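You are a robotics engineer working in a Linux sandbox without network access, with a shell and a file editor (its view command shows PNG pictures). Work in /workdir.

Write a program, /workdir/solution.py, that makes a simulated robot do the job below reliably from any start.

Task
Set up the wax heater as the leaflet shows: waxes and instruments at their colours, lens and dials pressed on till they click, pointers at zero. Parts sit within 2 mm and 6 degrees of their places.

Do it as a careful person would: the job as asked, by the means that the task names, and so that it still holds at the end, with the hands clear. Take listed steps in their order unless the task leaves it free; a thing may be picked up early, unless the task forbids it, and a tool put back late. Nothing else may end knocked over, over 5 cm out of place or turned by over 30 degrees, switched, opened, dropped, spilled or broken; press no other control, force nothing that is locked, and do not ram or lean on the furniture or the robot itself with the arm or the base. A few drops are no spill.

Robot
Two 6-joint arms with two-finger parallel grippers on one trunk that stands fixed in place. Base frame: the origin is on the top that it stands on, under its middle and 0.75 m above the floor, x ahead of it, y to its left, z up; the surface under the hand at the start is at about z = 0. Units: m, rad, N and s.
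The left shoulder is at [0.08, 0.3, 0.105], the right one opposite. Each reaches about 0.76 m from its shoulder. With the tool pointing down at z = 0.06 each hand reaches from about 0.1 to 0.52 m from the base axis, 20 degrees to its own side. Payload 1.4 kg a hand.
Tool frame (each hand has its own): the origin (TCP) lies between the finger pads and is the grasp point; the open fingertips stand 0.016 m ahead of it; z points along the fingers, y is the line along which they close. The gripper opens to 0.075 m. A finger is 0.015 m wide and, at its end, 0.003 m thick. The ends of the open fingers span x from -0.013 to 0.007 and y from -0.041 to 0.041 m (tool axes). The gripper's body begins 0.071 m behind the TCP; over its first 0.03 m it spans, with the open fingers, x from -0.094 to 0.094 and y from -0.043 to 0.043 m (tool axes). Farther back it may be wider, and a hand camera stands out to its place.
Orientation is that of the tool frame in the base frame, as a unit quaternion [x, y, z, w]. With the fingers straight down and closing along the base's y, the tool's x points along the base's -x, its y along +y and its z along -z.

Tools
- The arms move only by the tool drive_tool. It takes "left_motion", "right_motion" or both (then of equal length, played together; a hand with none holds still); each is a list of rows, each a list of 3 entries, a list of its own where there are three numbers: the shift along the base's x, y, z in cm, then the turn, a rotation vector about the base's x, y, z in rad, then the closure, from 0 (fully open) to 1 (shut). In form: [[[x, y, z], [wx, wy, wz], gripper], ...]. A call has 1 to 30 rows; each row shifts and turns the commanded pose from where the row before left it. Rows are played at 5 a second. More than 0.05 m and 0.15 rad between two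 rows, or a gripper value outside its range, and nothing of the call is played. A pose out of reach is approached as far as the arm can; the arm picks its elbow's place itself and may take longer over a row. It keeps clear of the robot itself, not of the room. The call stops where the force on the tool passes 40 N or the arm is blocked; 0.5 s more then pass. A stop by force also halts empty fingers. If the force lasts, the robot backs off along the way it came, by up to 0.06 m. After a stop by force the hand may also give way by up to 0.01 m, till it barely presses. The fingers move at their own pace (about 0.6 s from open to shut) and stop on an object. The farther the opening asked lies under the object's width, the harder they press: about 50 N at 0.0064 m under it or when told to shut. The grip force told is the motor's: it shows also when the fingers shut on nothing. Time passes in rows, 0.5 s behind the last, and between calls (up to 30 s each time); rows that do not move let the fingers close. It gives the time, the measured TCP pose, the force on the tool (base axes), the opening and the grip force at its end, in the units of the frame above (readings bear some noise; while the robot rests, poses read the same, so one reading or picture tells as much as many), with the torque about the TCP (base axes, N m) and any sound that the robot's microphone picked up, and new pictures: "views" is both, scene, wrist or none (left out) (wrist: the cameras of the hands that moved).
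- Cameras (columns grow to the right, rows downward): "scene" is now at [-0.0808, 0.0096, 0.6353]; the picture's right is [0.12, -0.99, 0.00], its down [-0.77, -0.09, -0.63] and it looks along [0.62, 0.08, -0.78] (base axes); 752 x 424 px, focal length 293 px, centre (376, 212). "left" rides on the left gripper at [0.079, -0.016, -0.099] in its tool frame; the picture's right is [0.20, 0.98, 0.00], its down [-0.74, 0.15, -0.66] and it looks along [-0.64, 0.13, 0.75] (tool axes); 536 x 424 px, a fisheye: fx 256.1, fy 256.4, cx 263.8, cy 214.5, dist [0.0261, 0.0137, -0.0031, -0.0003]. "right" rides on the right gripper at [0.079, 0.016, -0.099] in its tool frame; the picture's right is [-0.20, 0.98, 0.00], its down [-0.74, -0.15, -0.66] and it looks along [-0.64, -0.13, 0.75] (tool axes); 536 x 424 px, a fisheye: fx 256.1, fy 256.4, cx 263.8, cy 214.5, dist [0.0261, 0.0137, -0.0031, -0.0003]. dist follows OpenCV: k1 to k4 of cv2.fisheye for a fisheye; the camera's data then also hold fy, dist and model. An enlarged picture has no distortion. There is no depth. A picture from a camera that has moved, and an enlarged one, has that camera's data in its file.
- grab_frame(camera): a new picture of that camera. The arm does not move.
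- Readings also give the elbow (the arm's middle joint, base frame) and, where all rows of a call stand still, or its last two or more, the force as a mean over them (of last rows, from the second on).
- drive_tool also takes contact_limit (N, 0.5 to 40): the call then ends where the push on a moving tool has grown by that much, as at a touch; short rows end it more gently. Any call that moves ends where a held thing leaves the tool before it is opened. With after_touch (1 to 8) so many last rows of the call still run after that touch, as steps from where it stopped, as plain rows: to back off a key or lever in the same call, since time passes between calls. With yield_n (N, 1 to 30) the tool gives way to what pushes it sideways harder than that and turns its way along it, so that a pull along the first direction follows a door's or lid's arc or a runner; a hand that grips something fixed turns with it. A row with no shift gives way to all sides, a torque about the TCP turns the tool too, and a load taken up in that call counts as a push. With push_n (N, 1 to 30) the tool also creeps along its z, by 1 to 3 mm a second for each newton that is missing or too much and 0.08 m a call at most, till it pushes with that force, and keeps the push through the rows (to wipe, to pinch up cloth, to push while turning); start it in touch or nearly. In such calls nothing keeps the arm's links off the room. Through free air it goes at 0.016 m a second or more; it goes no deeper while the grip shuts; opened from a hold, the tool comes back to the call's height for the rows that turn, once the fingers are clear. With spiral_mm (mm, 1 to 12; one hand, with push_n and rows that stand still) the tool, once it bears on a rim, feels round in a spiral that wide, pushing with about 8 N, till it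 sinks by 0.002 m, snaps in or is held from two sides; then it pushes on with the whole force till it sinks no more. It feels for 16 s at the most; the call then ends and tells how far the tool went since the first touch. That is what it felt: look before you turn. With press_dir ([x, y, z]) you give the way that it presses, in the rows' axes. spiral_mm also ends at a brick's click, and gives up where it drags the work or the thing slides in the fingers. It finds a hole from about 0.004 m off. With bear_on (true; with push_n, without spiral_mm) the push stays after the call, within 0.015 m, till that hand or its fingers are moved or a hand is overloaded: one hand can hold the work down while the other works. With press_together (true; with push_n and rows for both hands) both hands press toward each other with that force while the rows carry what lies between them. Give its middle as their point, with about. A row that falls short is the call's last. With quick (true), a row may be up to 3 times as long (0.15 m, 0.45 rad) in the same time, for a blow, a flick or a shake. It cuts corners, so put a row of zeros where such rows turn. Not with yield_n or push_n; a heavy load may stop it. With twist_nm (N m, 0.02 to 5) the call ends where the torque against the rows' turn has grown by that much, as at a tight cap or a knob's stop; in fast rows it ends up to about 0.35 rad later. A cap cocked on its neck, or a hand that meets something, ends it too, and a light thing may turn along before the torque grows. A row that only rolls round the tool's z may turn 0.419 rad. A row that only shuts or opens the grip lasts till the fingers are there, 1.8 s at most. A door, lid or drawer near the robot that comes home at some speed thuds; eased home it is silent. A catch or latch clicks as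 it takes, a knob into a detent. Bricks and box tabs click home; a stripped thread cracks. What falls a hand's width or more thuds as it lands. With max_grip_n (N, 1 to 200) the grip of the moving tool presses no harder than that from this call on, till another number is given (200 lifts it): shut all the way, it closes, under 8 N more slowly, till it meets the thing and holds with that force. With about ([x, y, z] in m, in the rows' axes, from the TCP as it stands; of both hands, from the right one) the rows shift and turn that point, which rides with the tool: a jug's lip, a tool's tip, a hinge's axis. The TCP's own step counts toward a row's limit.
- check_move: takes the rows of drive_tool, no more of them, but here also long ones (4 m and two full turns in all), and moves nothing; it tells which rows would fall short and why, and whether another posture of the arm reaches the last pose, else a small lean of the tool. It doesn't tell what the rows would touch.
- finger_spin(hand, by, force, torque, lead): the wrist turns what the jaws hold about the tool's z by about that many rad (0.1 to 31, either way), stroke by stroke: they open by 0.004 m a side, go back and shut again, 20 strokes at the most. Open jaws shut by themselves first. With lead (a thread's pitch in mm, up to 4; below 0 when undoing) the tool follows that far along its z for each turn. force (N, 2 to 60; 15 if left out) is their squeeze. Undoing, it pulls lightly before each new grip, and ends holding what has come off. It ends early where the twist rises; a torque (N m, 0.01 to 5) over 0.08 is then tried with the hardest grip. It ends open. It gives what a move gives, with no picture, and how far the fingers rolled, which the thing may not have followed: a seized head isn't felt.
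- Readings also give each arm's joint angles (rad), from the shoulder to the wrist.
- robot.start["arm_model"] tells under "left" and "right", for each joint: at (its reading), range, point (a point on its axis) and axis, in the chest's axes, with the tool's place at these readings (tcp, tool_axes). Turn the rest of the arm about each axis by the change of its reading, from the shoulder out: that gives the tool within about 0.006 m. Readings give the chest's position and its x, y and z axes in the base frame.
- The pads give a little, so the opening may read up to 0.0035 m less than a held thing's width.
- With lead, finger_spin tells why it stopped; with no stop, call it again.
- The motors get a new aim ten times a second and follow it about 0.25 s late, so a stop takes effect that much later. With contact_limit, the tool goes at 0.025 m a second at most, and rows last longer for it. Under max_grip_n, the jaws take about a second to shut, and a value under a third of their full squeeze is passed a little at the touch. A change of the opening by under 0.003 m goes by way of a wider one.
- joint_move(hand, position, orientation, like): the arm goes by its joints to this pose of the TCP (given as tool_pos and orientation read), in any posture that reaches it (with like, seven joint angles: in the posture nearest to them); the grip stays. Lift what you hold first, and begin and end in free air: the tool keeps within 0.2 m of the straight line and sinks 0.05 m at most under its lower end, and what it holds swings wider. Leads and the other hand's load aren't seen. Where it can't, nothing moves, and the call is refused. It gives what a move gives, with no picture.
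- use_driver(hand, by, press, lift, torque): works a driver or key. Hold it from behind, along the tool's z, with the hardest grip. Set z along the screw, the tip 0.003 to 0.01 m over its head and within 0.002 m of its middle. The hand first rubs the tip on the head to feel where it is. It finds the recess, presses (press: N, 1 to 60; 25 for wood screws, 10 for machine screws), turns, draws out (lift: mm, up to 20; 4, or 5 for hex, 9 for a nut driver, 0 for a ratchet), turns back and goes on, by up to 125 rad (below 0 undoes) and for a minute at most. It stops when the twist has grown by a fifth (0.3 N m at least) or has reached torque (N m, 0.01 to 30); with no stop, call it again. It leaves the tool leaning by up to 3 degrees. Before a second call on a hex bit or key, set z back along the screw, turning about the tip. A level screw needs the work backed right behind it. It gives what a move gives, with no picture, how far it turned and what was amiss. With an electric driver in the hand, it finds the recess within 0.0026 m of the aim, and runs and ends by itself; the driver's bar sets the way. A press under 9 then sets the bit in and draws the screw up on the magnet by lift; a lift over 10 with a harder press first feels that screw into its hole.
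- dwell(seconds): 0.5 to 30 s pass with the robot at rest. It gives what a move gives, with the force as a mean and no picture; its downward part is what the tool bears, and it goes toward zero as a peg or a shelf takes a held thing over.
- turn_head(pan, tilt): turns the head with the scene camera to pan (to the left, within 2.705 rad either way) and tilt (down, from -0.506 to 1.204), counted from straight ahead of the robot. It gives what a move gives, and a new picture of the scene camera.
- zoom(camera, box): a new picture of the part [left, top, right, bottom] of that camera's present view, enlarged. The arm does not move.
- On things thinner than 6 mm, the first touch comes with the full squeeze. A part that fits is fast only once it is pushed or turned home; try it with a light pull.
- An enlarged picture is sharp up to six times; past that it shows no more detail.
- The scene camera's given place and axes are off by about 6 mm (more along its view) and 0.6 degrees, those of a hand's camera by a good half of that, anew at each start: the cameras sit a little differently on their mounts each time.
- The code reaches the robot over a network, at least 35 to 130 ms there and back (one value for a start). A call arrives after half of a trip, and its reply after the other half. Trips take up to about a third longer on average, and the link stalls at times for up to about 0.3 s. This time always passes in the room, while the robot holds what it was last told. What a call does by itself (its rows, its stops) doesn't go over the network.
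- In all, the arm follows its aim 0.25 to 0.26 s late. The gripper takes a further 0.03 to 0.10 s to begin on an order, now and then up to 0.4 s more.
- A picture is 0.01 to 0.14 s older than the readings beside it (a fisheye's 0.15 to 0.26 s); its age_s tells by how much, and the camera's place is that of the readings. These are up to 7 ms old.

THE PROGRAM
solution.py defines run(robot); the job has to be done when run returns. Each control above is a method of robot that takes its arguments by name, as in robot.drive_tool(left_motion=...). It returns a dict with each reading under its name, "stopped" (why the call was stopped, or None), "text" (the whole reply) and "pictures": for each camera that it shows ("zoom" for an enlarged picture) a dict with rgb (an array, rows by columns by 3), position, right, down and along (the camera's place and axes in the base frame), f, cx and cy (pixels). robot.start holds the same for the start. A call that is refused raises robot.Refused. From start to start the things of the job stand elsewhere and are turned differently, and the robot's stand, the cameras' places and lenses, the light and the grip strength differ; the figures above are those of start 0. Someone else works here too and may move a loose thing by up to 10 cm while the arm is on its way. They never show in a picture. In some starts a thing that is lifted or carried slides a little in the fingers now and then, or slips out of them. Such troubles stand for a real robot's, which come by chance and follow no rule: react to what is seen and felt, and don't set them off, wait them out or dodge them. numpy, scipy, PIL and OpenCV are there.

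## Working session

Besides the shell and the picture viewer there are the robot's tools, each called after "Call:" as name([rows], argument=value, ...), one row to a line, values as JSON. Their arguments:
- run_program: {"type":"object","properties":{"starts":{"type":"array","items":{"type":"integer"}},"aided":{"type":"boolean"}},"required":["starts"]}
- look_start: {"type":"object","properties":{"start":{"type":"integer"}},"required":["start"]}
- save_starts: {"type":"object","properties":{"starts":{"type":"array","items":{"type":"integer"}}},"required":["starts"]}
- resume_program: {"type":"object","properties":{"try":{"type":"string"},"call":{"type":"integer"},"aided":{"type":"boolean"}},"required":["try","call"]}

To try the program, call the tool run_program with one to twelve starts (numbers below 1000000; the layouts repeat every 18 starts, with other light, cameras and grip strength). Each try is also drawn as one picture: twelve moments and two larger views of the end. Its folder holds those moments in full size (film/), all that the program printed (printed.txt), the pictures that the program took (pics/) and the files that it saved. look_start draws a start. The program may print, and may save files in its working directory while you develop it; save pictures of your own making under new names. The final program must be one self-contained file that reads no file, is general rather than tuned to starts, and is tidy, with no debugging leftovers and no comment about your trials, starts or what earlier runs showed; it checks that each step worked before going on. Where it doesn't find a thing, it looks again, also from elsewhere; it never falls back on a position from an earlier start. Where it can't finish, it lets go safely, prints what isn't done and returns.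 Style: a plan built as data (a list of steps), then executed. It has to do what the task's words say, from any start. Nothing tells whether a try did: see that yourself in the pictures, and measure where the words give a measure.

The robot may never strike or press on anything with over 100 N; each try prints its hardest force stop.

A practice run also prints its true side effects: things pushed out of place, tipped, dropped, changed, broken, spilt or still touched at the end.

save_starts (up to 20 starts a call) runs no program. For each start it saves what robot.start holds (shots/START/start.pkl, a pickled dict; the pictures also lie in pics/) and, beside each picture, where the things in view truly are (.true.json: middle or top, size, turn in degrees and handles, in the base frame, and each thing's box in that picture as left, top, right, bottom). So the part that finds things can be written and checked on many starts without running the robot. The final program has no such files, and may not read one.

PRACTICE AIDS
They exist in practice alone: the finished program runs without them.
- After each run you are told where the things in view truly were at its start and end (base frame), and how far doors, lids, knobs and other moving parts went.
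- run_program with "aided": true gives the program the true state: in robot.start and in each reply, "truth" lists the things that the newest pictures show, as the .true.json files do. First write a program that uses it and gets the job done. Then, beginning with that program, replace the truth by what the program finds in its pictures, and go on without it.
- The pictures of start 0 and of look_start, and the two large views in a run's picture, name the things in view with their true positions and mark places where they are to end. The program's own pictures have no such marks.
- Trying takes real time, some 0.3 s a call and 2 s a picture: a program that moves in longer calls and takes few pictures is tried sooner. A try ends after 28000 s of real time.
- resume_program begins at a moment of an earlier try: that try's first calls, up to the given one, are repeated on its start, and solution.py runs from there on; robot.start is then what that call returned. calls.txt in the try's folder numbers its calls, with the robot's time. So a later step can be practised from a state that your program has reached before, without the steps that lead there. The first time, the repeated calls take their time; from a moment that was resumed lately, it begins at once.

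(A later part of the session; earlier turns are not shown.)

```bash
cd /workdir; cat src/turned.py src/shapes.py src/parts.py src/space.py
```

```text
# ---------------------------------------------------------------- outlines
SKIP, MARKED, PLAIN, CREASE, WHITE = -1, 0, 1, 2, 3


class Turned:
    """A solid of revolution. Its profile runs from the bottom's middle out, up and in again, in mm:
    radius, height, the tag of the face that begins there, and how that corner shows between two
    visible faces (0 not, 1 faintly, 2 clearly, 3 as the foot of that face)."""

    def __init__(self, profile, tone=DARK_TONE, step=0.0012):
        self.tones = [tone, PLAIN_TONE, CREASE_TONE, LIGHT_TONE]
        table = np.array(profile, float)
        self.corner, self.face = table[:, :2] / 1000, table[:-1, 2].astype(int)
        self.crease = np.array([SKIP, CREASE, PLAIN, MARKED])[table[:, 3].astype(int)]
        self.run = np.diff(self.corner, axis=0)
        self.normal = self.run[:, ::-1] * [1, -1] / np.linalg.norm(self.run, axis=1, keepdims=True)
        self.level = (self.normal * self.corner[:-1]).sum(1)
        self.step = step
        count = np.ceil(2 * np.pi * self.corner[1:-1, 0] / step).astype(int)
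        self.ring = np.repeat(np.arange(1, len(table) - 1), count)
        self.angle = np.concatenate([np.linspace(0, 2 * np.pi, n, endpoint=False) for n in count])

    def hides(self, points, eye):
        """Whether the solid lies between each point and the eye."""
        p, d = points[:, None], (eye - points)[:, None]
        nr, nz = self.normal.T
        k, m = self.level - nz * p[..., 2], -nz * d[..., 2]
        a = nr ** 2 * (d[..., :2] ** 2).sum(2) - m * m + 1e-18
        b = nr ** 2 * (p[..., :2] * d[..., :2]).sum(2) - k * m
        root = b * b - a * (nr ** 2 * (p[..., :2] ** 2).sum(2) - k * k)
        hit = np.zeros(len(points), bool)
        for sign in (1, -1):
            t = (sign * np.sqrt(np.maximum(root, 0)) - b) / a
            at = p + d * t[..., None]
            rz = np.stack([np.hypot(at[..., 0], at[..., 1]), at[..., 2]], -1) - self.corner[:-1]
            along = (rz * self.run).sum(2) / (self.run ** 2).sum(1)
            hit |= ((t > 0) & (t < 1) & (along >= 0) & (along <= 1) & (np.abs((rz * self.normal).sum(2)) < 1e-6)).any(1)
        return hit

    def edges(self, eye):
        def spun(rz, angle):
            return np.column_stack([rz[..., 0] * np.cos(angle), rz[..., 0] * np.sin(angle), rz[..., 1] + 0 * angle])

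        i, angle = self.ring, self.angle
        points, before, after = (spun(rz, angle) for rz in (self.corner[i], self.normal[i - 1], self.normal[i]))
        sees_before, sees_after = (((eye - points) * n).sum(1) > 0 for n in (before, after))
        tags = np.where(sees_before & sees_after, self.crease[i],
                        np.where(sees_after, self.face[i], np.where(sees_before, self.face[i - 1], SKIP)))
        tangents = np.column_stack([-np.sin(angle), np.cos(angle), 0 * angle]) * np.where(sees_after, 1, -1)[:, None]
        rows, outward = [np.column_stack([points, tangents, tags])], [(before + after) / 2]
        for k, (nr, nz) in enumerate(self.normal):
            c = (self.level[k] - nz * eye[2]) / (nr * np.hypot(eye[0], eye[1]) + 1e-12)
            if nr > 0.01 and abs(c) < 1:
                for side in (1, -1):
                    at = np.array([np.arctan2(eye[1], eye[0]) + side * np.arccos(c)])
                    ends = [spun(self.corner[j], at)[0] for j in (k, k + 1)][::side]
                    rows.append(segment(*ends, self.step, self.face[k]))
                    outward.append(np.repeat(spun(self.normal[k], at), len(rows[-1]), 0))
        rows, outward = np.vstack(rows), np.vstack(outward)
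        used = rows[:, 6] != SKIP
        return rows[used][~self.hides(rows[used, :3] + outward[used] * 1e-4, eye)]


class Marks:
    """Fixed edges on a flat top."""

    def __init__(self, rows, tones):
        self.rows, self.tones = np.vstack(rows), tones

    def edges(self, eye):
        return self.rows


class Lofted:
    """A dark solid through rectangles at rising heights: rows of z, x0, x1, y0 and y1, in mm."""
    tones = [DARK_TONE]

    def __init__(self, sections, step):
        self.rings = np.array([[(x0, y0, z), (x1, y0, z), (x1, y1, z), (x0, y1, z)] for z, x0, x1, y0, y1 in sections]) / 1000
        last = len(sections) - 1
        faces = [[(0, i) for i in (3, 2, 1, 0)], [(last, i) for i in range(4)]]
        faces += [[(k, i), (k, (i + 1) % 4), (k + 1, (i + 1) % 4), (k + 1, i)] for k in range(last) for i in range(4)]
        corners = np.array([[self.rings[c] for c in face] for face in faces])
        self.middle, self.normal = corners.mean(1), np.cross(corners[:, 2] - corners[:, 0], corners[:, 3] - corners[:, 1])
        owner = {(face[i - 1], face[i]): n for n, face in enumerate(faces) for i in range(4)}
        self.sides = [(n, owner[b, a], segment(self.rings[a], self.rings[b], step, MARKED)) for (a, b), n in owner.items()]

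    def edges(self, eye):
        seen = ((eye - self.middle) * self.normal).sum(1) > 0
        return np.vstack([np.zeros((0, 7))] + [rows for near, far, rows in self.sides if seen[near] and not seen[far]])


class Fingers:
    """Both fingers at an opening, in the tool's axes."""
    tones = [DARK_TONE]
    SECTIONS = ((-54, -65, 7.7, 3.5, 24.5), (-13, -31, 7.4, 0.8, 7.7), (14.8, -6, 6.5, 0, 3), (16, -4.5, 5.5, 0.1, 2))

    def __init__(self, opening):
        half = opening * 500
        self.both = [Lofted([(z, x0, x1, *sorted((s * (y0 + half), s * (y1 + half)))) for z, x0, x1, y0, y1 in self.SECTIONS],
                            0.0006) for s in (1, -1)]

    def edges(self, eye):
        rows = np.vstack([finger.edges(eye) for finger in self.both])
        return rows[rows[:, 2] > -0.03]


class DialShape(Turned):
    """The dial, with its pointer along y."""

    def __init__(self):
        super().__init__([(0, 0, MARKED, 0), (12.5, 0, MARKED, 0), (12.5, 11, SKIP, 0), (12, 11.01, MARKED, 0),
                          (12, 14.7, MARKED, 1), (10.7, 16, MARKED, 1), (0, 16, SKIP, 0)])
        self.pointer = rectangle(-0.0011, 0.0011, 0.001, 0.0105, 0.016, 0.0007, WHITE)

    def edges(self, eye):
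        return np.vstack([super().edges(eye), self.pointer[:len(self.pointer) * (eye[2] > 0.03)]])


# Chroma: the logarithms of red and of blue over green, in neutral light.
CHROMA = {'red': (0.97, -0.08), 'pink': (0.41, 0.10), 'blue': (-0.55, 0.56), 'green': (-0.60, -0.50),
          'amber': (0.45, -1.5), 'orange': (0.75, -0.95), 'purple': (0.45, 0.8), 'teal': (-1.1, 0.0)}
TABLE_CHROMA, CREAM_CHROMA = np.array([0.075, -0.16]), np.array([0.035, -0.09])
WAXES, HANDLES = ('red', 'pink', 'blue', 'green'), ('orange', 'purple', 'teal')
RING_X, RING_TOP = (-0.036, 0.0, 0.036), 0.030


class StandShape(Lofted):
    """The stand, with x from its orange ring to its teal one."""
    tones = [DARK_TONE] + [hue_tone(CHROMA[c]) for c in HANDLES]

    def __init__(self):
        super().__init__([(0, -54, 54, -11, 11), (28, -54, 54, -11, 11)], 0.002)
        self.collars = np.vstack([circle((x, 0, RING_TOP), 0.009, 30, 1 + i) for i, x in enumerate(RING_X)]
                                 + [circle((x, 0, RING_TOP - 0.0018), 0.0051, 14, MARKED) for x in RING_X])

    def edges(self, eye):
        return np.vstack([super().edges(eye), self.collars[:len(self.collars) * (unit(eye - Z * RING_TOP)[2] > 0.25)]])


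DECK, WELL_DEPTH = 0.046, 0.022
WELL_X, WELL_Y = (-0.078, -0.026, 0.026, 0.078), 0.002
SHAFTS, STUB, FRAME_Y = ((-0.07, -0.053, DECK), (0.07, -0.053, DECK)), (-0.028, -0.053, DECK), 0.052
HEATER_HALF = np.array([0.11, 0.072, DECK / 2])


class HeaterShape:
    """The marks on the heater's deck. Its axes: x toward the green well, y toward the stand."""
    CREAM, GREY = (215, 208, 185), (140, 142, 140)
    BARS = ((205, 80, 72), (232, 142, 160), (65, 110, 180), (72, 140, 78))
    WELLS = ((120, 45, 42), (145, 78, 95), (35, 62, 115), (45, 90, 50))

    def __init__(self, filled=()):
        rows = [rectangle(-0.10385, 0.10385, -0.0239, 0.0278, DECK, 0.004, 0)]
        self.tones = [step_tone(self.GREY, self.CREAM)]
        for x, bar in zip(WELL_X, self.BARS):
            rows.append(rectangle(x - 0.014, x + 0.014, -0.031, -0.026, DECK, 0.002, len(self.tones)))
            self.tones.append(step_tone(bar, self.CREAM))
        rows += [rectangle(x - 0.00075, x + 0.00075, -0.0389, -0.0329, DECK, 0.002, len(self.tones)) for x in (-0.07, 0.07)]
        self.tones.append(step_tone((90, 88, 80), self.CREAM))
        rim = [((-0.098, -0.072), (0.098, -0.072)), ((0.11, -0.06), (0.11, 0.06)),
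               ((0.098, 0.072), (-0.098, 0.072)), ((-0.11, 0.06), (-0.11, -0.06))]
        rows += [segment((*a, DECK), (*b, DECK), 0.005, len(self.tones)) for a, b in rim]
        self.tones.append([3, 3, 4, 0, 1])
        self.flat, self.lips = np.vstack(rows), np.zeros((0, 7))
        for i, (x, well) in enumerate(zip(WELL_X, self.WELLS)):
            if i not in filled:
                self.lips = np.vstack([self.lips, circle((x, WELL_Y, DECK - 0.0019), 0.0186, 32, len(self.tones))])
                self.tones.append(step_tone(well, self.GREY))

    def edges(self, eye):
        sight = eye - self.lips[:, :3]
        in_view = self.lips[:, 4] * sight[:, 0] - self.lips[:, 3] * sight[:, 1] < 0.7 * sight[:, 2]
        return np.vstack([self.flat, self.lips[in_view]])


# ---------------------------------------------------------------- the parts
MAT = 0.008


class Kind:
    """What is known of a kind of part. Its origin is the middle of its underside; sizes are in mm.
    bulk: stacked pieces (from, to, half length[, half width]); blot: the size of its patch of colour;
    rests: the turns about y, in degrees, in which it can lie."""

    def __init__(self, name, colour, shape, bulk, blot, rests, whole=None):
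        self.name, self.colour, self.shape, self.whole = name, colour, shape, whole or shape
        self.blot, self.rests = blot / 1000, rests
        self.pieces = [Solid(Pose(Z * (a + b) / 2000), np.array([r[0], r[-1], (b - a) / 2]) / 1000, len(r) == 1)
                       for a, b, *r in bulk]
        self.hull = np.vstack([piece.corners() for piece in self.pieces])
        self.height = self.hull[:, 2].max()
        self.middle = Z * self.height * (0.65 if name == 'lid' else 0.5)
        self.is_round = self.pieces[0].is_round

    def solids(self, pose):
        return [Solid(pose @ piece.pose, piece.half, piece.is_round) for piece in self.pieces]

    def resting(self, point, R, level):
        """The pose with these axes whose middle is over point and that just touches the level."""
        return Pose([*(point - R @ self.middle)[:2], level - (self.hull @ R[2]).min()], R)

    def settled(self, R):
        """The axes nearest to R in which the part lies flat."""
        ups = [np.array([np.sin(a), 0, np.cos(a)]) for a in np.radians(self.rests)]
        if self.is_round:
            ups = [rot(Z * np.arctan2(R[2, 1], R[2, 0])) @ up for up in ups]
        else:
            ups += [Y, -Y]
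        up = R @ max(ups, key=lambda up: up @ R[2])
        return rot(np.cross(up, Z) / np.sinc(np.arccos(min(up[2], 1)) / np.pi)) @ R

    def attitudes(self, upright):
        """The ways in which it may stand, upright or nearly so, or else lie."""
        turns = [rot(Z * a) for a in np.arange(12 if self.is_round else 24) * np.pi / (6 if self.is_round else 12)]
        if not self.is_round:
            return turns if upright else [R @ rot(np.array(v) * np.pi / 2) for v in (X, Y, -Y, 2 * X) for R in turns]
        if upright:
            return [np.eye(3)] + [R @ rot(Y * 0.36) @ R.T for R in turns[::2] if self.name != 'instrument']
        if self.name == 'instrument':
            turns += [R @ rot(Z * np.pi / 12) for R in turns]
        return [R @ rot(Y * np.radians(a)) for a in self.rests[1:] for R in turns[:1 if a == 180 else None]]


def handle(colour, start):
    return Turned([(0, 0, SKIP, 0), (3.5, 0, start, 0), (4.5, 1, start, 0), (4.5, 26, MARKED, 0), (4.5, 71.5, MARKED, 0),
                   (2.7, 78, MARKED, 0), (0, 78, SKIP, 0)], hue_tone(CHROMA[colour]), 0.0008)


POT = Kind('pot', 'steel', Turned([(0, 0, PLAIN, 0), (16.5, 0, PLAIN, 0), (18, 1.5, CREASE, 0), (18, 38, PLAIN, 2), (16.3, 38, PLAIN, 2),
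                                   (16.3, 2, SKIP, 0), (0, 2, SKIP, 0)]), [(0, 38, 18)], 30, (0, 90, 180))
PLUGS = [Kind('plug', c, Turned([(0, 0, MARKED, 0), (12.4, 0, MARKED, 1), (13.5, 1.1, MARKED, 1), (13.5, 24.9, MARKED, 1), (12.4, 26, MARKED, 1),
                                 (0, 26, SKIP, 0)], hue_tone(CHROMA[c])), [(0, 26, 13.5)], 24, (0, 90)) for c in WAXES]
LID = Kind('lid', 'dark', Turned([(0, 0, SKIP, 0), (15.5, 0, SKIP, 0), (15.5, 5, SKIP, 0), (19.5, 5, PLAIN, 0), (19.5, 7.3, PLAIN, 0), (7, 9, MARKED, 3),
                                  (7, 22, MARKED, 1), (6, 23, MARKED, 1), (0, 23, SKIP, 0)]),
           [(0, 5, 15.5), (5, 9, 19.5), (9, 23, 7)], 14, (0, 129, 180))
LENS = Kind('lens', 'amber', Turned([(0, 0, MARKED, 0), (8, 0, MARKED, 0)]
                                    + [(8 * np.cos(a), 9.6 + 4.6 * np.sin(a), MARKED, 0) for a in np.linspace(0, np.pi / 2, 7)],
                                    hue_tone(CHROMA['amber']), 0.0007), [(0, 14.2, 8)], 14, (0, 90, 180))
DIAL = Kind('dial', 'dark', DialShape(), [(0, 16, 13)], 22, (0, 90, 180))
STAND = Kind('stand', 'dark', StandShape(), [(0, 30, 54, 11)], 30, (0, 90, 180, 270))
INSTRUMENTS = [Kind('instrument', c, handle(c, SKIP), [(0, 108, 4.5)], 10, (0, 90), handle(c, MARKED)) for c in HANDLES]
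STOCK = {STAND: 1, **{k: 1 for k in PLUGS + INSTRUMENTS}, LENS: 1, DIAL: 2, LID: 4, POT: 4}


class Part:
    def __init__(self, kind, pose, score=1.0, is_surveyed=False):
        self.kind, self.pose, self.score, self.is_surveyed = kind, pose, score, is_surveyed

    @property
    def middle(self):
        return self.pose @ self.kind.middle

    def solids(self):
        return self.kind.solids(self.pose)


# ---------------------------------------------------------------- free space
def beam(a, b, half):
    along = unit(b - a)
    across = unit(np.cross(along, Z + 1e-3 * X))
    return Solid(Pose((a + b) / 2, np.column_stack([along, across, np.cross(along, across)])), (np.linalg.norm(b - a) / 2 + half, half, half))


def bones(hand, q):
    """An arm's bulk, without its base."""
    shoulder, elbow, wrist, centre, tcp, R = chain(hand, q)
    tool = Pose(tcp, R)
    return [beam(shoulder, elbow, 0.034), beam(elbow, wrist, 0.04), beam(wrist, centre, 0.036), Solid(Pose(elbow), (0.055,) * 3),
            Solid(tool @ Pose((-0.04, 0, -0.06)), (0.06, 0.05, 0.08)), beam(tool @ (0, 0, -0.125), tool @ (0.095, -0.019 * SIDE[hand], -0.114), 0.022)]


BASES = [Solid(Pose(foot(hand) + Z * 0.06), (0.052, 0.052, 0.085), True) for hand in SIDE]
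BASES += [Solid(Pose((0.015, 0, 0)), (0.052, 0.052, 0.05), True)]
BASE_PLATES = [Solid(Pose(foot(hand)), (0.036, 0.1, 0.003)) for hand in SIDE]

FINGER = np.array([(x, y, z, r) for z, x0, x1, n, y, r in (
    (14.7, -4.7, 5.2, 3, 1.3, 1.3), (10, -8.3, 5, 4, 1.9, 1.9), (4, -13, 4.5, 4, 2.6, 2.5), (-3, -19, 4, 5, 3.4, 3), (-11, -26, 4, 5, 4.2, 3.6),
    (-20, -35, 3, 5, 6, 5.5), (-30, -44, 1, 5, 8.3, 7.5), (-41, -53, 0, 4, 11.3, 10), (-56, -86, -2, 6, 14, 13)) for x in np.linspace(x0, x1, n)]) / 1000
BODY = np.array([(x, y, -79, 19) for x in (-86, -58, -31, -3) for y in (-28, 0, 28)] + [(-44, 0, -110, 34), (-44, 0, -140, 36), (-44, 0, -180, 50)]
                + [(x, -0.2 * x, -120, 15) for x in (10, 35, 60)] + [(95, -19, -114, 22)]) / 1000


def hand_balls(hand, opening):
    """The gripper as balls in the tool's axes: rows of middle and radius."""
    finger = FINGER + [0, opening / 2, 0, 0]
    return np.vstack([finger, finger * [1, -1, 1, 1], BODY * [1, SIDE[hand], 1, 1]])


def clearance(tools, balls, solids, most=0.03):
    """How far the balls stay from the table and the solids, at each of these tool poses."""
    points = tools @ balls[:, :3]
    least = np.minimum((points[..., 2] - balls[:, 3]).min(-1), most)
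    middle = balls[:, :3].mean(0)
    reach = (np.linalg.norm(balls[:, :3] - middle, axis=1) + balls[:, 3]).max() + most
    middles, low = (tools @ middle[None])[:, 0], (points[..., 2] - balls[:, 3]).min(0, initial=1.0)
    for solid in solids:
        rows = np.flatnonzero((solid.distance(middles) < reach) & (least > -0.003))
        used = np.flatnonzero(low < solid.corners()[:, 2].max() + most)
        if len(rows) and len(used):
            least[rows] = np.minimum(least[rows], (solid.distance(points[rows[:, None], used]) - balls[used, 3]).min(-1))
    return least


class Room:
    """What stands on the table."""

    def __init__(self):
        self.heater = None
        self.mats, self.sides, self.fixed, self.loose, self.placed = [], [], [], [], []

    def level(self, point):
        """The height of what lies under a point."""
        under = [s for s in self.mats + BASE_PLATES + [heater_body(self.heater)] if s.distance(point * [1, 1, 0] + Z * 0.001) < 0]
        return max([s.pose.p[2] + s.half[2] for s in under], default=0.0)

    def heater_solids(self):
        trim = [Solid(Pose((0, FRAME_Y, DECK)), (0.0586, 0.0157, 0.005)), Solid(Pose(STUB), (0.0045, 0.0045, 0.006), True)]
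        trim += [Solid(Pose(p), (0.003, 0.003, 0.009), True) for p in SHAFTS]
        return [heater_body(self.heater)] + [Solid(self.heater @ s.pose, s.half, s.is_round) for s in trim]

    def solids(self, without=None):
        parts = [s for part in self.loose + self.placed if part is not without for s in part.solids()]
        return BASES + BASE_PLATES + self.mats + self.sides + self.fixed + self.heater_solids() + parts
```

```bash
cd /workdir; cat src/arm.py src/plan.py src/dev.py
```

```text
# ---------------------------------------------------------------- the arms
OPENING, TIP = 0.075, 0.016


def jacobian(hand, q, point):
    shoulder, elbow, wrist, centre, _, R = chain(hand, q)
    s = SIDE[hand]
    turned = rot(-s * Z * q[0])
    roll = turned @ rot(Y * (q[1] + q[2] + q[3] - np.pi))[:, 0]
    axes = np.array([-s * Z, *[turned[:, 1]] * 3, s * roll, -s * R[:, 2]])
    return np.vstack([np.cross(axes, point - np.array([foot(hand), shoulder, elbow, wrist, centre, centre])).T, axes.T])


def fused(given, sightings):
    """The pose that agrees best with several sightings of it, and its information matrix."""
    info = sum(weight for _, weight in sightings)
    step = np.linalg.solve(info, sum(weight @ pose.minus(given) for pose, weight in sightings))
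    return given.moved(step[:3], step[3:]), info


class Arm:
    """One arm. Its joints' zeros and its camera's seat are estimated from what the camera sees."""

    def __init__(self, link, hand):
        self.link, self.hand = link, hand
        self.zero, self.closure, self.sightings, self.cast = np.zeros(6), 0.0, [], np.zeros(2)
        self.command = self.read()
        self.lens = View(link.last['pictures'][hand])
        self.given_mount = self.mount = self.read().inv @ Pose(self.lens.p, self.lens.R)
        self.mount_prior = (self.given_mount, spread(0.004, 0.005))

    def reading(self, name):
        return self.link.last[f'{self.hand}_{name}']

    def read(self):
        return Pose(self.reading('tool_pos'), Rotation.from_quat(self.reading('orientation')).as_matrix())

    def motors(self, read=None):
        q = ik(self.hand, read or self.read())
        return np.delete(self.reading('joint angles'), 2) if np.isnan(q).any() else q

    def tool(self, read=None):
        """Where the tool truly is."""
        return fk(self.hand, self.motors(read) + self.zero)

    def solve(self, pose):
        """The motor angles that truly put the tool at pose."""
        return ik(self.hand, pose) - self.zero

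    def rows(self, path, pace):
        """Rows from the present command along a path of motor angles; pace is the longest step."""
        poses, q = [], self.motors(self.command)
        for goal in path:
            probe = [fk(self.hand, q + (goal - q) * t) for t in np.linspace(0, 1, 7)]
            steps = np.array([b.minus(a) for a, b in zip(probe, probe[1:])])
            need = np.maximum(np.linalg.norm(steps[:, :3], axis=1) / pace, np.linalg.norm(steps[:, 3:], axis=1) / 0.13)
            n = max(1, int(np.ceil(need.max() * 6)))
            poses += [fk(self.hand, q + (goal - q) * k / n) for k in range(1, n + 1)]
            q = goal
        steps = [b.minus(a) for a, b in zip([self.command] + poses, poses)]
        return [[(d[:3] * 100).tolist(), d[3:].tolist(), self.closure] for d in steps], poses[-1]

    def follow(self, path, pace=0.04, rest=0, **options):
        """Drives along a path of motor angles; tells why it was stopped, if it was."""
        return self.link.drive({self: path}, pace, rest, **options)

    def picture(self, point, radius):
        """A view of the hand's camera at its true place, enlarged around a ball, with the fingers masked."""
        view = self.link.zoom(self.hand, self.lens, (self.tool() @ self.mount).inv @ point, radius)
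        view.read = Pose(view.p, view.R) @ self.given_mount.inv
        self.place(view)
        view.mask = view.blank()
        for finger in Fingers(self.reading('grip_width')).both:
            view.paint(view.mask, view.tool @ finger.rings.reshape(-1, 3), 2 + 0.006 * view.f[0])
        return view

    def place(self, view):
        view.tool = self.tool(view.read)
        eye = view.tool @ self.mount
        view.p, view.R = eye.p, eye.R

    def find_fingers(self):
        """Learns from a picture of the fingers where the camera sits on the hand."""
        view, origin = self.picture(self.tool() @ (Z * 0.005), 0.05), Pose(Z * 0)
        view.p, view.R, view.mask = self.mount.p, self.mount.R, None
        fit = Fit(view, Fingers(self.reading('grip_width'))).near([origin], 0.012, spread(0.005, 0.002))
        if fit.score > 0.45:
            self.mount_prior = fused(self.mount, [self.mount_prior, fit.sighting(origin, spread(0.0003, 1.0))])
            self.mount = self.mount_prior[0]
        say('fingers', self.hand, fit.score, self.mount.minus(self.given_mount) * 1000)
        return fit.score > 0.45

    def learn(self, fit, known, doubt):
        """Takes in that the fitted thing is at known, to within doubt; gives where it now appears to be."""
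        view = fit.view
        eye, info = fit.sighting(known, doubt)
        seen = Pose(view.p, view.R).inv @ fit.pose
        self.sightings.append((self.motors(view.read), eye, info - info @ np.linalg.solve(info + spread(0.001, 0.004), info)))
        keep('sighting', self.hand, self.sightings[-1], self.mount_prior)
        seat, seat_info = self.mount_prior
        for _ in range(3):
            H = np.zeros((12, 12))
            H[:6, :6], H[6:, 6:] = np.eye(6) / 0.05 ** 2, seat_info
            g = -H @ np.concatenate([self.zero, self.mount.minus(seat)])
            for q, eye, weight in self.sightings:
                tool = fk(self.hand, q + self.zero)
                camera = tool @ self.mount
                J = np.hstack([jacobian(self.hand, q + self.zero, camera.p), np.kron(np.eye(2), tool.R)])
                miss = eye.minus(camera)
                weight = weight / (1 + (miss @ weight @ miss / 40 if len(self.sightings) > 4 else 0))
                H += J.T @ weight @ J
                g += J.T @ weight @ miss
            d = np.linalg.solve(H, g)
            self.zero, self.mount = self.zero + d[:6], self.mount.moved(d[6:9], d[9:])
        self.place(view)
        return Pose(view.p, view.R) @ seen


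class Link:
    """The robot's controls, with the newest readings."""

    def __init__(self, robot):
        self.robot, self.last = robot, robot.start

    def call(self, name, **arguments):
        reply = getattr(self.robot, name)(**arguments)
        if 'left_tool_pos' in reply:
            self.last = reply
        return reply

    def drive(self, paths, pace=0.04, rest=0, **options):
        rows, ends = {}, {}
        for arm, path in paths.items():
            rows[arm], ends[arm] = arm.rows(path, pace)
        n = max(len(r) for r in rows.values()) + rest
        for arm in rows:
            rows[arm] += [[[0, 0, 0], [0, 0, 0], arm.closure]] * (n - len(rows[arm]))
        for i in range(0, n, 30):
            reply = self.call('drive_tool', **{arm.hand + '_motion': r[i:i + 30] for arm, r in rows.items()}, **options)
            if reply['stopped']:
                for arm in rows:
                    arm.command = arm.read()
                return reply['stopped']
        for arm in rows:
            arm.command = ends[arm]
        return None

    def zoom(self, camera, whole, local, radius):
        """An enlarged view around a ball given in the camera's own axes."""
        half = np.tan(np.arcsin(min(0.85, radius / np.linalg.norm(local))))
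        across = unit(np.cross(Y, local))
        ring = unit(local) + half * np.array([across, -across, np.cross(unit(local), across), np.cross(across, unit(local))])
        px = whole.pixels(ring) + 0.5
        size = whole.rgb.shape[1::-1]
        low, high = np.clip(px.min(0), 0, np.subtract(size, 20)), np.clip(px.max(0), 20, size)
        box = [float(v) for v in (*low, *np.maximum(high, low + 20))]
        return View(self.call('zoom', camera=camera, box=box)['pictures']['zoom'])


# ---------------------------------------------------------------- planning
RISE, GAP, RELAY_COST = 0.05, 0.005, 5.0
LEANS = np.radians(np.arange(-170, 181, 10))
ACROSS_HEIGHT = rot(X * np.pi / 2)
# Holds: the point (x, z) of the part between the pads, how far behind the fingertips it lies and the width held, in mm; a cost.
HOLDS = {'pot': ((0, 34, 5, 36, 1.5), (0, 31.5, 5, 36, 0.5), (0, 31, 7, 36, 0.3), (0, 24, 8, 36, 0)),
         'plug': ((0, 23, 4.5, 27, 0.3), (0, 22, 4, 27, 0.3), (0, 21, 5, 27, 0.3), (0, 14, 7, 27, 0)),
         'lid': ((0, 16, 4.5, 14, 0), (0, 17.5, 4.5, 14, 0.5), (0, 19, 4.5, 14, 1.5), (0, 6.5, 4, 39, 4)),
         'lens': ((0, 6.5, 4, 16, 0), (0, 7.5, 4, 16, 1), (0, 8.5, 4, 16, 2.5)),
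         'dial': ((0, 8, 5, 25, 0), (0, 10, 5, 25, 0.6), (0, 12, 5, 25, 2)),
         'stand': ((0, 18, 8, 22, 0), (0, 23, 6, 22, 0.6), (18, 18, 8, 22, 0.6), (-18, 18, 8, 22, 0.6), (40, 16, 8, 22, 2), (-40, 16, 8, 22, 2),
                   (18, 14, 7, 28, 0.6), (-18, 14, 7, 28, 0.6), (40, 14, 7, 30, 1), (-40, 14, 7, 30, 1)),
         'instrument': ((0, 44, 10, 9, 0.3), (0, 52, 10, 9, 0), (0, 62, 10, 9, 0.3), (0, 50, 2.5, 9, 3))}


def tightness(gap):
    return np.where(gap > 0.0008, 6 * np.exp(-np.maximum(gap, 0) / 0.002), np.inf)


def way_out(tools):
    """The direction in which the hand leaves a grasp: upward, but square to the line on which it closes."""
    way = Z - tools.R[..., 1] * tools.R[..., 2, 1:2]
    return way / np.linalg.norm(way, axis=-1, keepdims=True)


def raised(tools, height):
    return Pose(tools.p + way_out(tools) * height, tools.R)


class Grips:
    """The ways to hold a kind of part: tool poses in the part's axes, by hold, lean and spin."""

    def __init__(self, kind):
        spins = np.arange(24) * np.pi / 12 if kind.is_round else (0, np.pi)
        axes = np.array([[tool_axes(spin, lean) for spin in spins] for lean in LEANS])
        tools, costs = [], []
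        for x, z, bite, width, cost in HOLDS[kind.name]:
            R = ACROSS_HEIGHT @ axes if kind is STAND and width > 22 else axes
            tools.append(Pose(np.array([x, 0, z]) / 1000 - R[..., 2] * (TIP - bite / 1000), R))
            balls = hand_balls('left', width / 1000 + 0.02)
            points = tools[-1] @ balls[:, :3]
            costs.append(cost + tightness(np.min([(s.distance(points) - balls[:, 3]).min(-1) for s in kind.pieces], 0)))
        self.tools, self.cost = stack(tools), np.array(costs)
        if kind in PLUGS:
            flipped = Pose(Z * kind.height, rot(X * np.pi)) @ self.tools
            self.tools = Pose(np.concatenate([self.tools.p, flipped.p], 2), np.concatenate([self.tools.R, flipped.R], 2))
            self.cost = np.tile(self.cost, 2)
        self.width = np.array([hold[3] / 1000 for hold in HOLDS[kind.name]])


GRIPS = functools.lru_cache(None)(Grips)


def efforts(arm, tools, width, solids, slack=0.0):
    """How awkward it is to come down on each of these tool poses and leave again. The last slack metres are not gone."""
    cost = np.full(len(tools.p), np.inf)
    down, roll = -tools.up[:, 2], tools.R[:, 2, 1]
    rows = np.flatnonzero((down > 0.45) & (np.abs(roll) < 0.6))
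    margin = np.minimum(*(joint_margin(arm.solve(raised(tools[rows], h))) for h in (slack, slack + RISE)))
    rows, margin = rows[margin > 0.05], margin[margin > 0.05]
    cost[rows] = (np.arccos(np.minimum(down[rows], 1)) / 0.55) ** 2 + (roll[rows] / 0.5) ** 2 + 6 * np.exp(-margin / 0.08)
    balls = hand_balls(arm.hand, width + 2 * GAP)
    for height, spare in ((0, 0), (0.02, 0.001), (RISE, 0.006))[:3 if solids else 1]:
        cost[rows] += tightness(clearance(raised(tools[rows], slack + height), balls, solids, 0.02) - spare)
        rows = rows[np.isfinite(cost[rows])]
    return cost


def effort_table(arms, kind, pose, solids, slack=0.0):
    """The efforts of all grips of a part at pose, by arm, hold, lean and spin."""
    grips = GRIPS(kind)
    table = np.full((len(arms), *grips.cost.shape), np.inf)
    for width in set(grips.width):
        chosen = (grips.width == width)[:, None, None] & np.isfinite(grips.cost) & (grips.tools.up @ pose.R[2] < -0.45)
        for i, arm in enumerate(arms):
            table[i][chosen] = efforts(arm, pose @ grips.tools[chosen], width, solids, slack)
    return table


def free_spots(room, part, near):
    """Level places with room around them, for setting a part down."""
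    points = np.array([(x, y, 0.0) for x in np.arange(0.14, 0.47, 0.02) for y in np.arange(-0.56, 0.57, 0.02)])
    radius = np.linalg.norm(part.kind.hull - part.kind.middle, axis=1).max()
    things = [s for s in room.solids(part) if s not in room.mats]
    free = np.min([s.distance(points + Z * 0.01) for s in things], 0) - radius
    even = np.min([np.abs(np.abs(m.pose.inv @ points)[:, :2].max(1) - m.half[0]) for m in room.mats], 0) > radius + 0.008
    merit = np.where(even & (free > 0.02), np.minimum(free, 0.07) - 0.15 * np.linalg.norm(points - near, axis=1), -np.inf)
    spots = []
    while np.isfinite(merit.max()) and len(spots) < 14:
        spots.append(points[merit.argmax()])
        merit[np.linalg.norm(points - spots[-1], axis=1) < 0.075] = -np.inf
    return spots


def rests(room, part, near):
    """Poses in which a part could be set down on its way."""
    kind, turns = part.kind, [rot(Z * a) for a in np.arange(12) * np.pi / 6]
    attitudes = [] if kind in INSTRUMENTS else turns if kind in (DIAL, STAND) else turns[:1]
    if part.pose.up[2] < 0.7 or kind in INSTRUMENTS:
        tipped = [rot(Y * np.radians(a)) for a in kind.rests if a % 180] + [ACROSS_HEIGHT, ACROSS_HEIGHT.T] * (kind is STAND)
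        attitudes = attitudes + [R @ T for R in turns for T in tipped]
    return [kind.resting(spot, R, room.level(spot)) for spot in free_spots(room, part, near) for R in attitudes]


class Move:
    """One carry of a part by one arm: hold is the part's pose in the tool, goal its pose where it is put."""

    def __init__(self, cost, arm, part, hold, width, goal, is_last):
        self.cost, self.arm, self.part, self.hold, self.width, self.goal, self.is_last = cost, arm, part, hold, width, goal, is_last


def plan_move(arms, room, part, seat, slack, may_relay):
    """The first move of the easiest way to bring part to seat, by way of rests on the table if need be; or None."""
    kind, solids, grips = part.kind, room.solids(part), GRIPS(part.kind)
    poses = [seat] + (rests(room, part, (part.pose.p + seat.p) * [0.3, 0.5, 0]) if may_relay else [])
    first = effort_table(arms, kind, part.pose, solids) + grips.cost
    tables = [effort_table(arms, kind, seat, solids, slack)] + [effort_table(arms, kind, pose, []) for pose in poses[1:]]
    checked, tips = {0}, ((0, 0.0), (1, 0.5), (-1, 0.5), (2, 1.5), (-2, 1.5))

    def any_spin(n):
        return kind is not STAND and (kind is not DIAL or poses[n].up[2] < 0.7)

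    def reduced(n):
        return tables[n].min(3, keepdims=True) if any_spin(n) else tables[n]

    def put_cost(n):
        steady = n > 0 and (poses[n].up[2] > 0.9 or kind.is_round)
        return np.min([np.roll(reduced(n), -k, 2) + c for k, c in tips[:5 if steady else 1]], 0)

    shape = first.shape if kind in (DIAL, STAND) else (*first.shape[:3], 1)
    picks, puts = (np.array([np.broadcast_to(f(n), shape) for n in range(len(poses))], np.float32) for f in (reduced, put_cost))
    while True:
        left = np.where(np.arange(len(poses)), np.inf, 0.0)
        for _ in range(4):
            onward = (puts + left[:, None, None, None, None]).min(0)
            totals = (picks + (onward + grips.cost[..., :shape[3]])).reshape(len(poses), -1)
            left[1:] = totals[1:].min(1) + RELAY_COST
        index = np.unravel_index((first + onward).argmin(), first.shape)
        cost = (first + onward)[index]
        if not np.isfinite(cost):
            return None
        path, at = [], (*index[:3], index[3] % shape[3])
        while len(path) < 5 and path[-1:] != [0]:
            path.append(int((puts[(slice(None), *at)] + left).argmin()))
            at = np.unravel_index(totals[path[-1]].argmin(), shape)
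        if checked.issuperset(path):
            break
        for n in set(path) - checked:
            tables[n] = effort_table(arms, kind, poses[n], solids)
            picks[n], puts[n] = reduced(n), put_cost(n)
            checked.add(n)
    (a, h, lean, spin), n = index, path[0]
    lean_there = min(tips[:5 if n else 1], key=lambda t: np.broadcast_to(reduced(n), first.shape)[a, h, (lean + t[0]) % 36, spin] + t[1])[0]
    lean_there = (lean + lean_there * (n > 0 and (poses[n].up[2] > 0.9 or kind.is_round))) % 36
    spin_there = tables[n][a, h, lean_there].argmin() if any_spin(n) else spin
    hold = grips.tools[h, lean, spin].inv
    goal = poses[n] @ grips.tools[h, lean_there, spin_there] @ hold
    if n:
        goal = kind.resting(goal @ kind.middle, goal.R, room.level(poses[n] @ kind.middle))
    return Move(cost, arms[a], part, hold, grips.width[h], goal, n == 0)


def route(arm, goal, balls, solids):
    """Motor angles that lead to goal (motor angles too) along the shortest way that keeps clear of the solids."""
    start = arm.motors()
    home = ik(arm.hand, Pose(foot(arm.hand) + [0.24, 0, 0.24], tool_axes(0, 0.5)))

    def vias(q):
        lifted = [q - [0, min(back, q[1] - LOW[1] - 0.1), 0, 0, 0, 0] for back in (0, 0.1, 0.22, 0.45)]
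        return lifted + [q + t * (home - q) * [0, 1, 1, 1, 1, 0] for t in (0.3, 0.6, 1)]

    def length(path):
        return (np.abs(np.diff(path, axis=0)) @ [1, 1, 0.7, 0.2, 0.2, 0.1]).sum()

    best = (np.inf, None)
    for path in sorted(([start, a, b, goal] for a in vias(start) for b in vias(goal)), key=length):
        steps = [a + (b - a) * t for a, b in zip(path, path[1:]) for t in np.arange(0, 1, 1 / (1 + int(length([a, b]) / 0.04)))]
        tools = stack([fk(arm.hand, q + arm.zero) for q in steps + [goal]])
        gap = clearance(tools, balls, solids)
        wanted = np.min([gap[i] + 0.25 * np.linalg.norm(tools.p - tools.p[i], axis=1) for i in (0, -1)], 0)
        best = min(best, ((np.minimum(wanted, 0.027) - gap).max(), path), key=lambda b: b[0])
        if best[0] < 0.002:
            break
    return [b for a, b in zip(best[1], best[1][1:]) if np.abs(a - b).max() > 1e-9] or [goal]

# ---- development logging (not part of the final program)
import pickle, time as _time
class Logged:
    def __init__(s, robot):
        s._r = robot; s.start = robot.start; s.Refused = robot.Refused; s.log = [('start', {}, s._strip(robot.start))]; s.n = 0
    def _strip(s, r):
        o = {k: v for k, v in r.items() if k != 'pictures'}
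        o['pictures'] = {c: {k: v for k, v in p.items() if k != 'rgb'} for c, p in (r.get('pictures') or {}).items()}
        return o
    def __getattr__(s, name):
        def call(**kw):
            s.n += 1
            try:
                r = getattr(s._r, name)(**kw)
            except s.Refused as e:
                s.log.append((name, kw, {'refused': str(e), 'pictures': {}})); raise
            s.log.append((name, kw, s._strip(r)))
            return r
        return call
    def dump(s):
        pickle.dump(s.log, open('log.pkl', 'wb'))
np.set_printoptions(precision=1,suppress=True,linewidth=200,legacy='1.25')
_OUT=open('out.txt','w'); _KEPT=[]; _LOG=[None]
def say(*a): print('[%d]'%_LOG[0].n,*['%.3g'%x if isinstance(x,(float,np.floating)) else x for x in a],file=_OUT,flush=True)
def _plain(x):
    if isinstance(x,Pose): return ('Pose',x.p,x.R)
    return tuple(_plain(y) for y in x) if isinstance(x,(list,tuple)) else x
def keep(*a): _KEPT.append((_LOG[0].n,)+_plain(a))
def _dev(go):
    def run(robot):
        robot=_LOG[0]=Logged(robot); t=_time.process_time()
        try: go(robot)
        except Exception:
            import traceback; say(traceback.format_exc())
        finally:
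            say('cpu',_time.process_time()-t); robot.dump(); pickle.dump(_KEPT,open('kept.pkl','wb'))
    return run
run=_dev(run)
```

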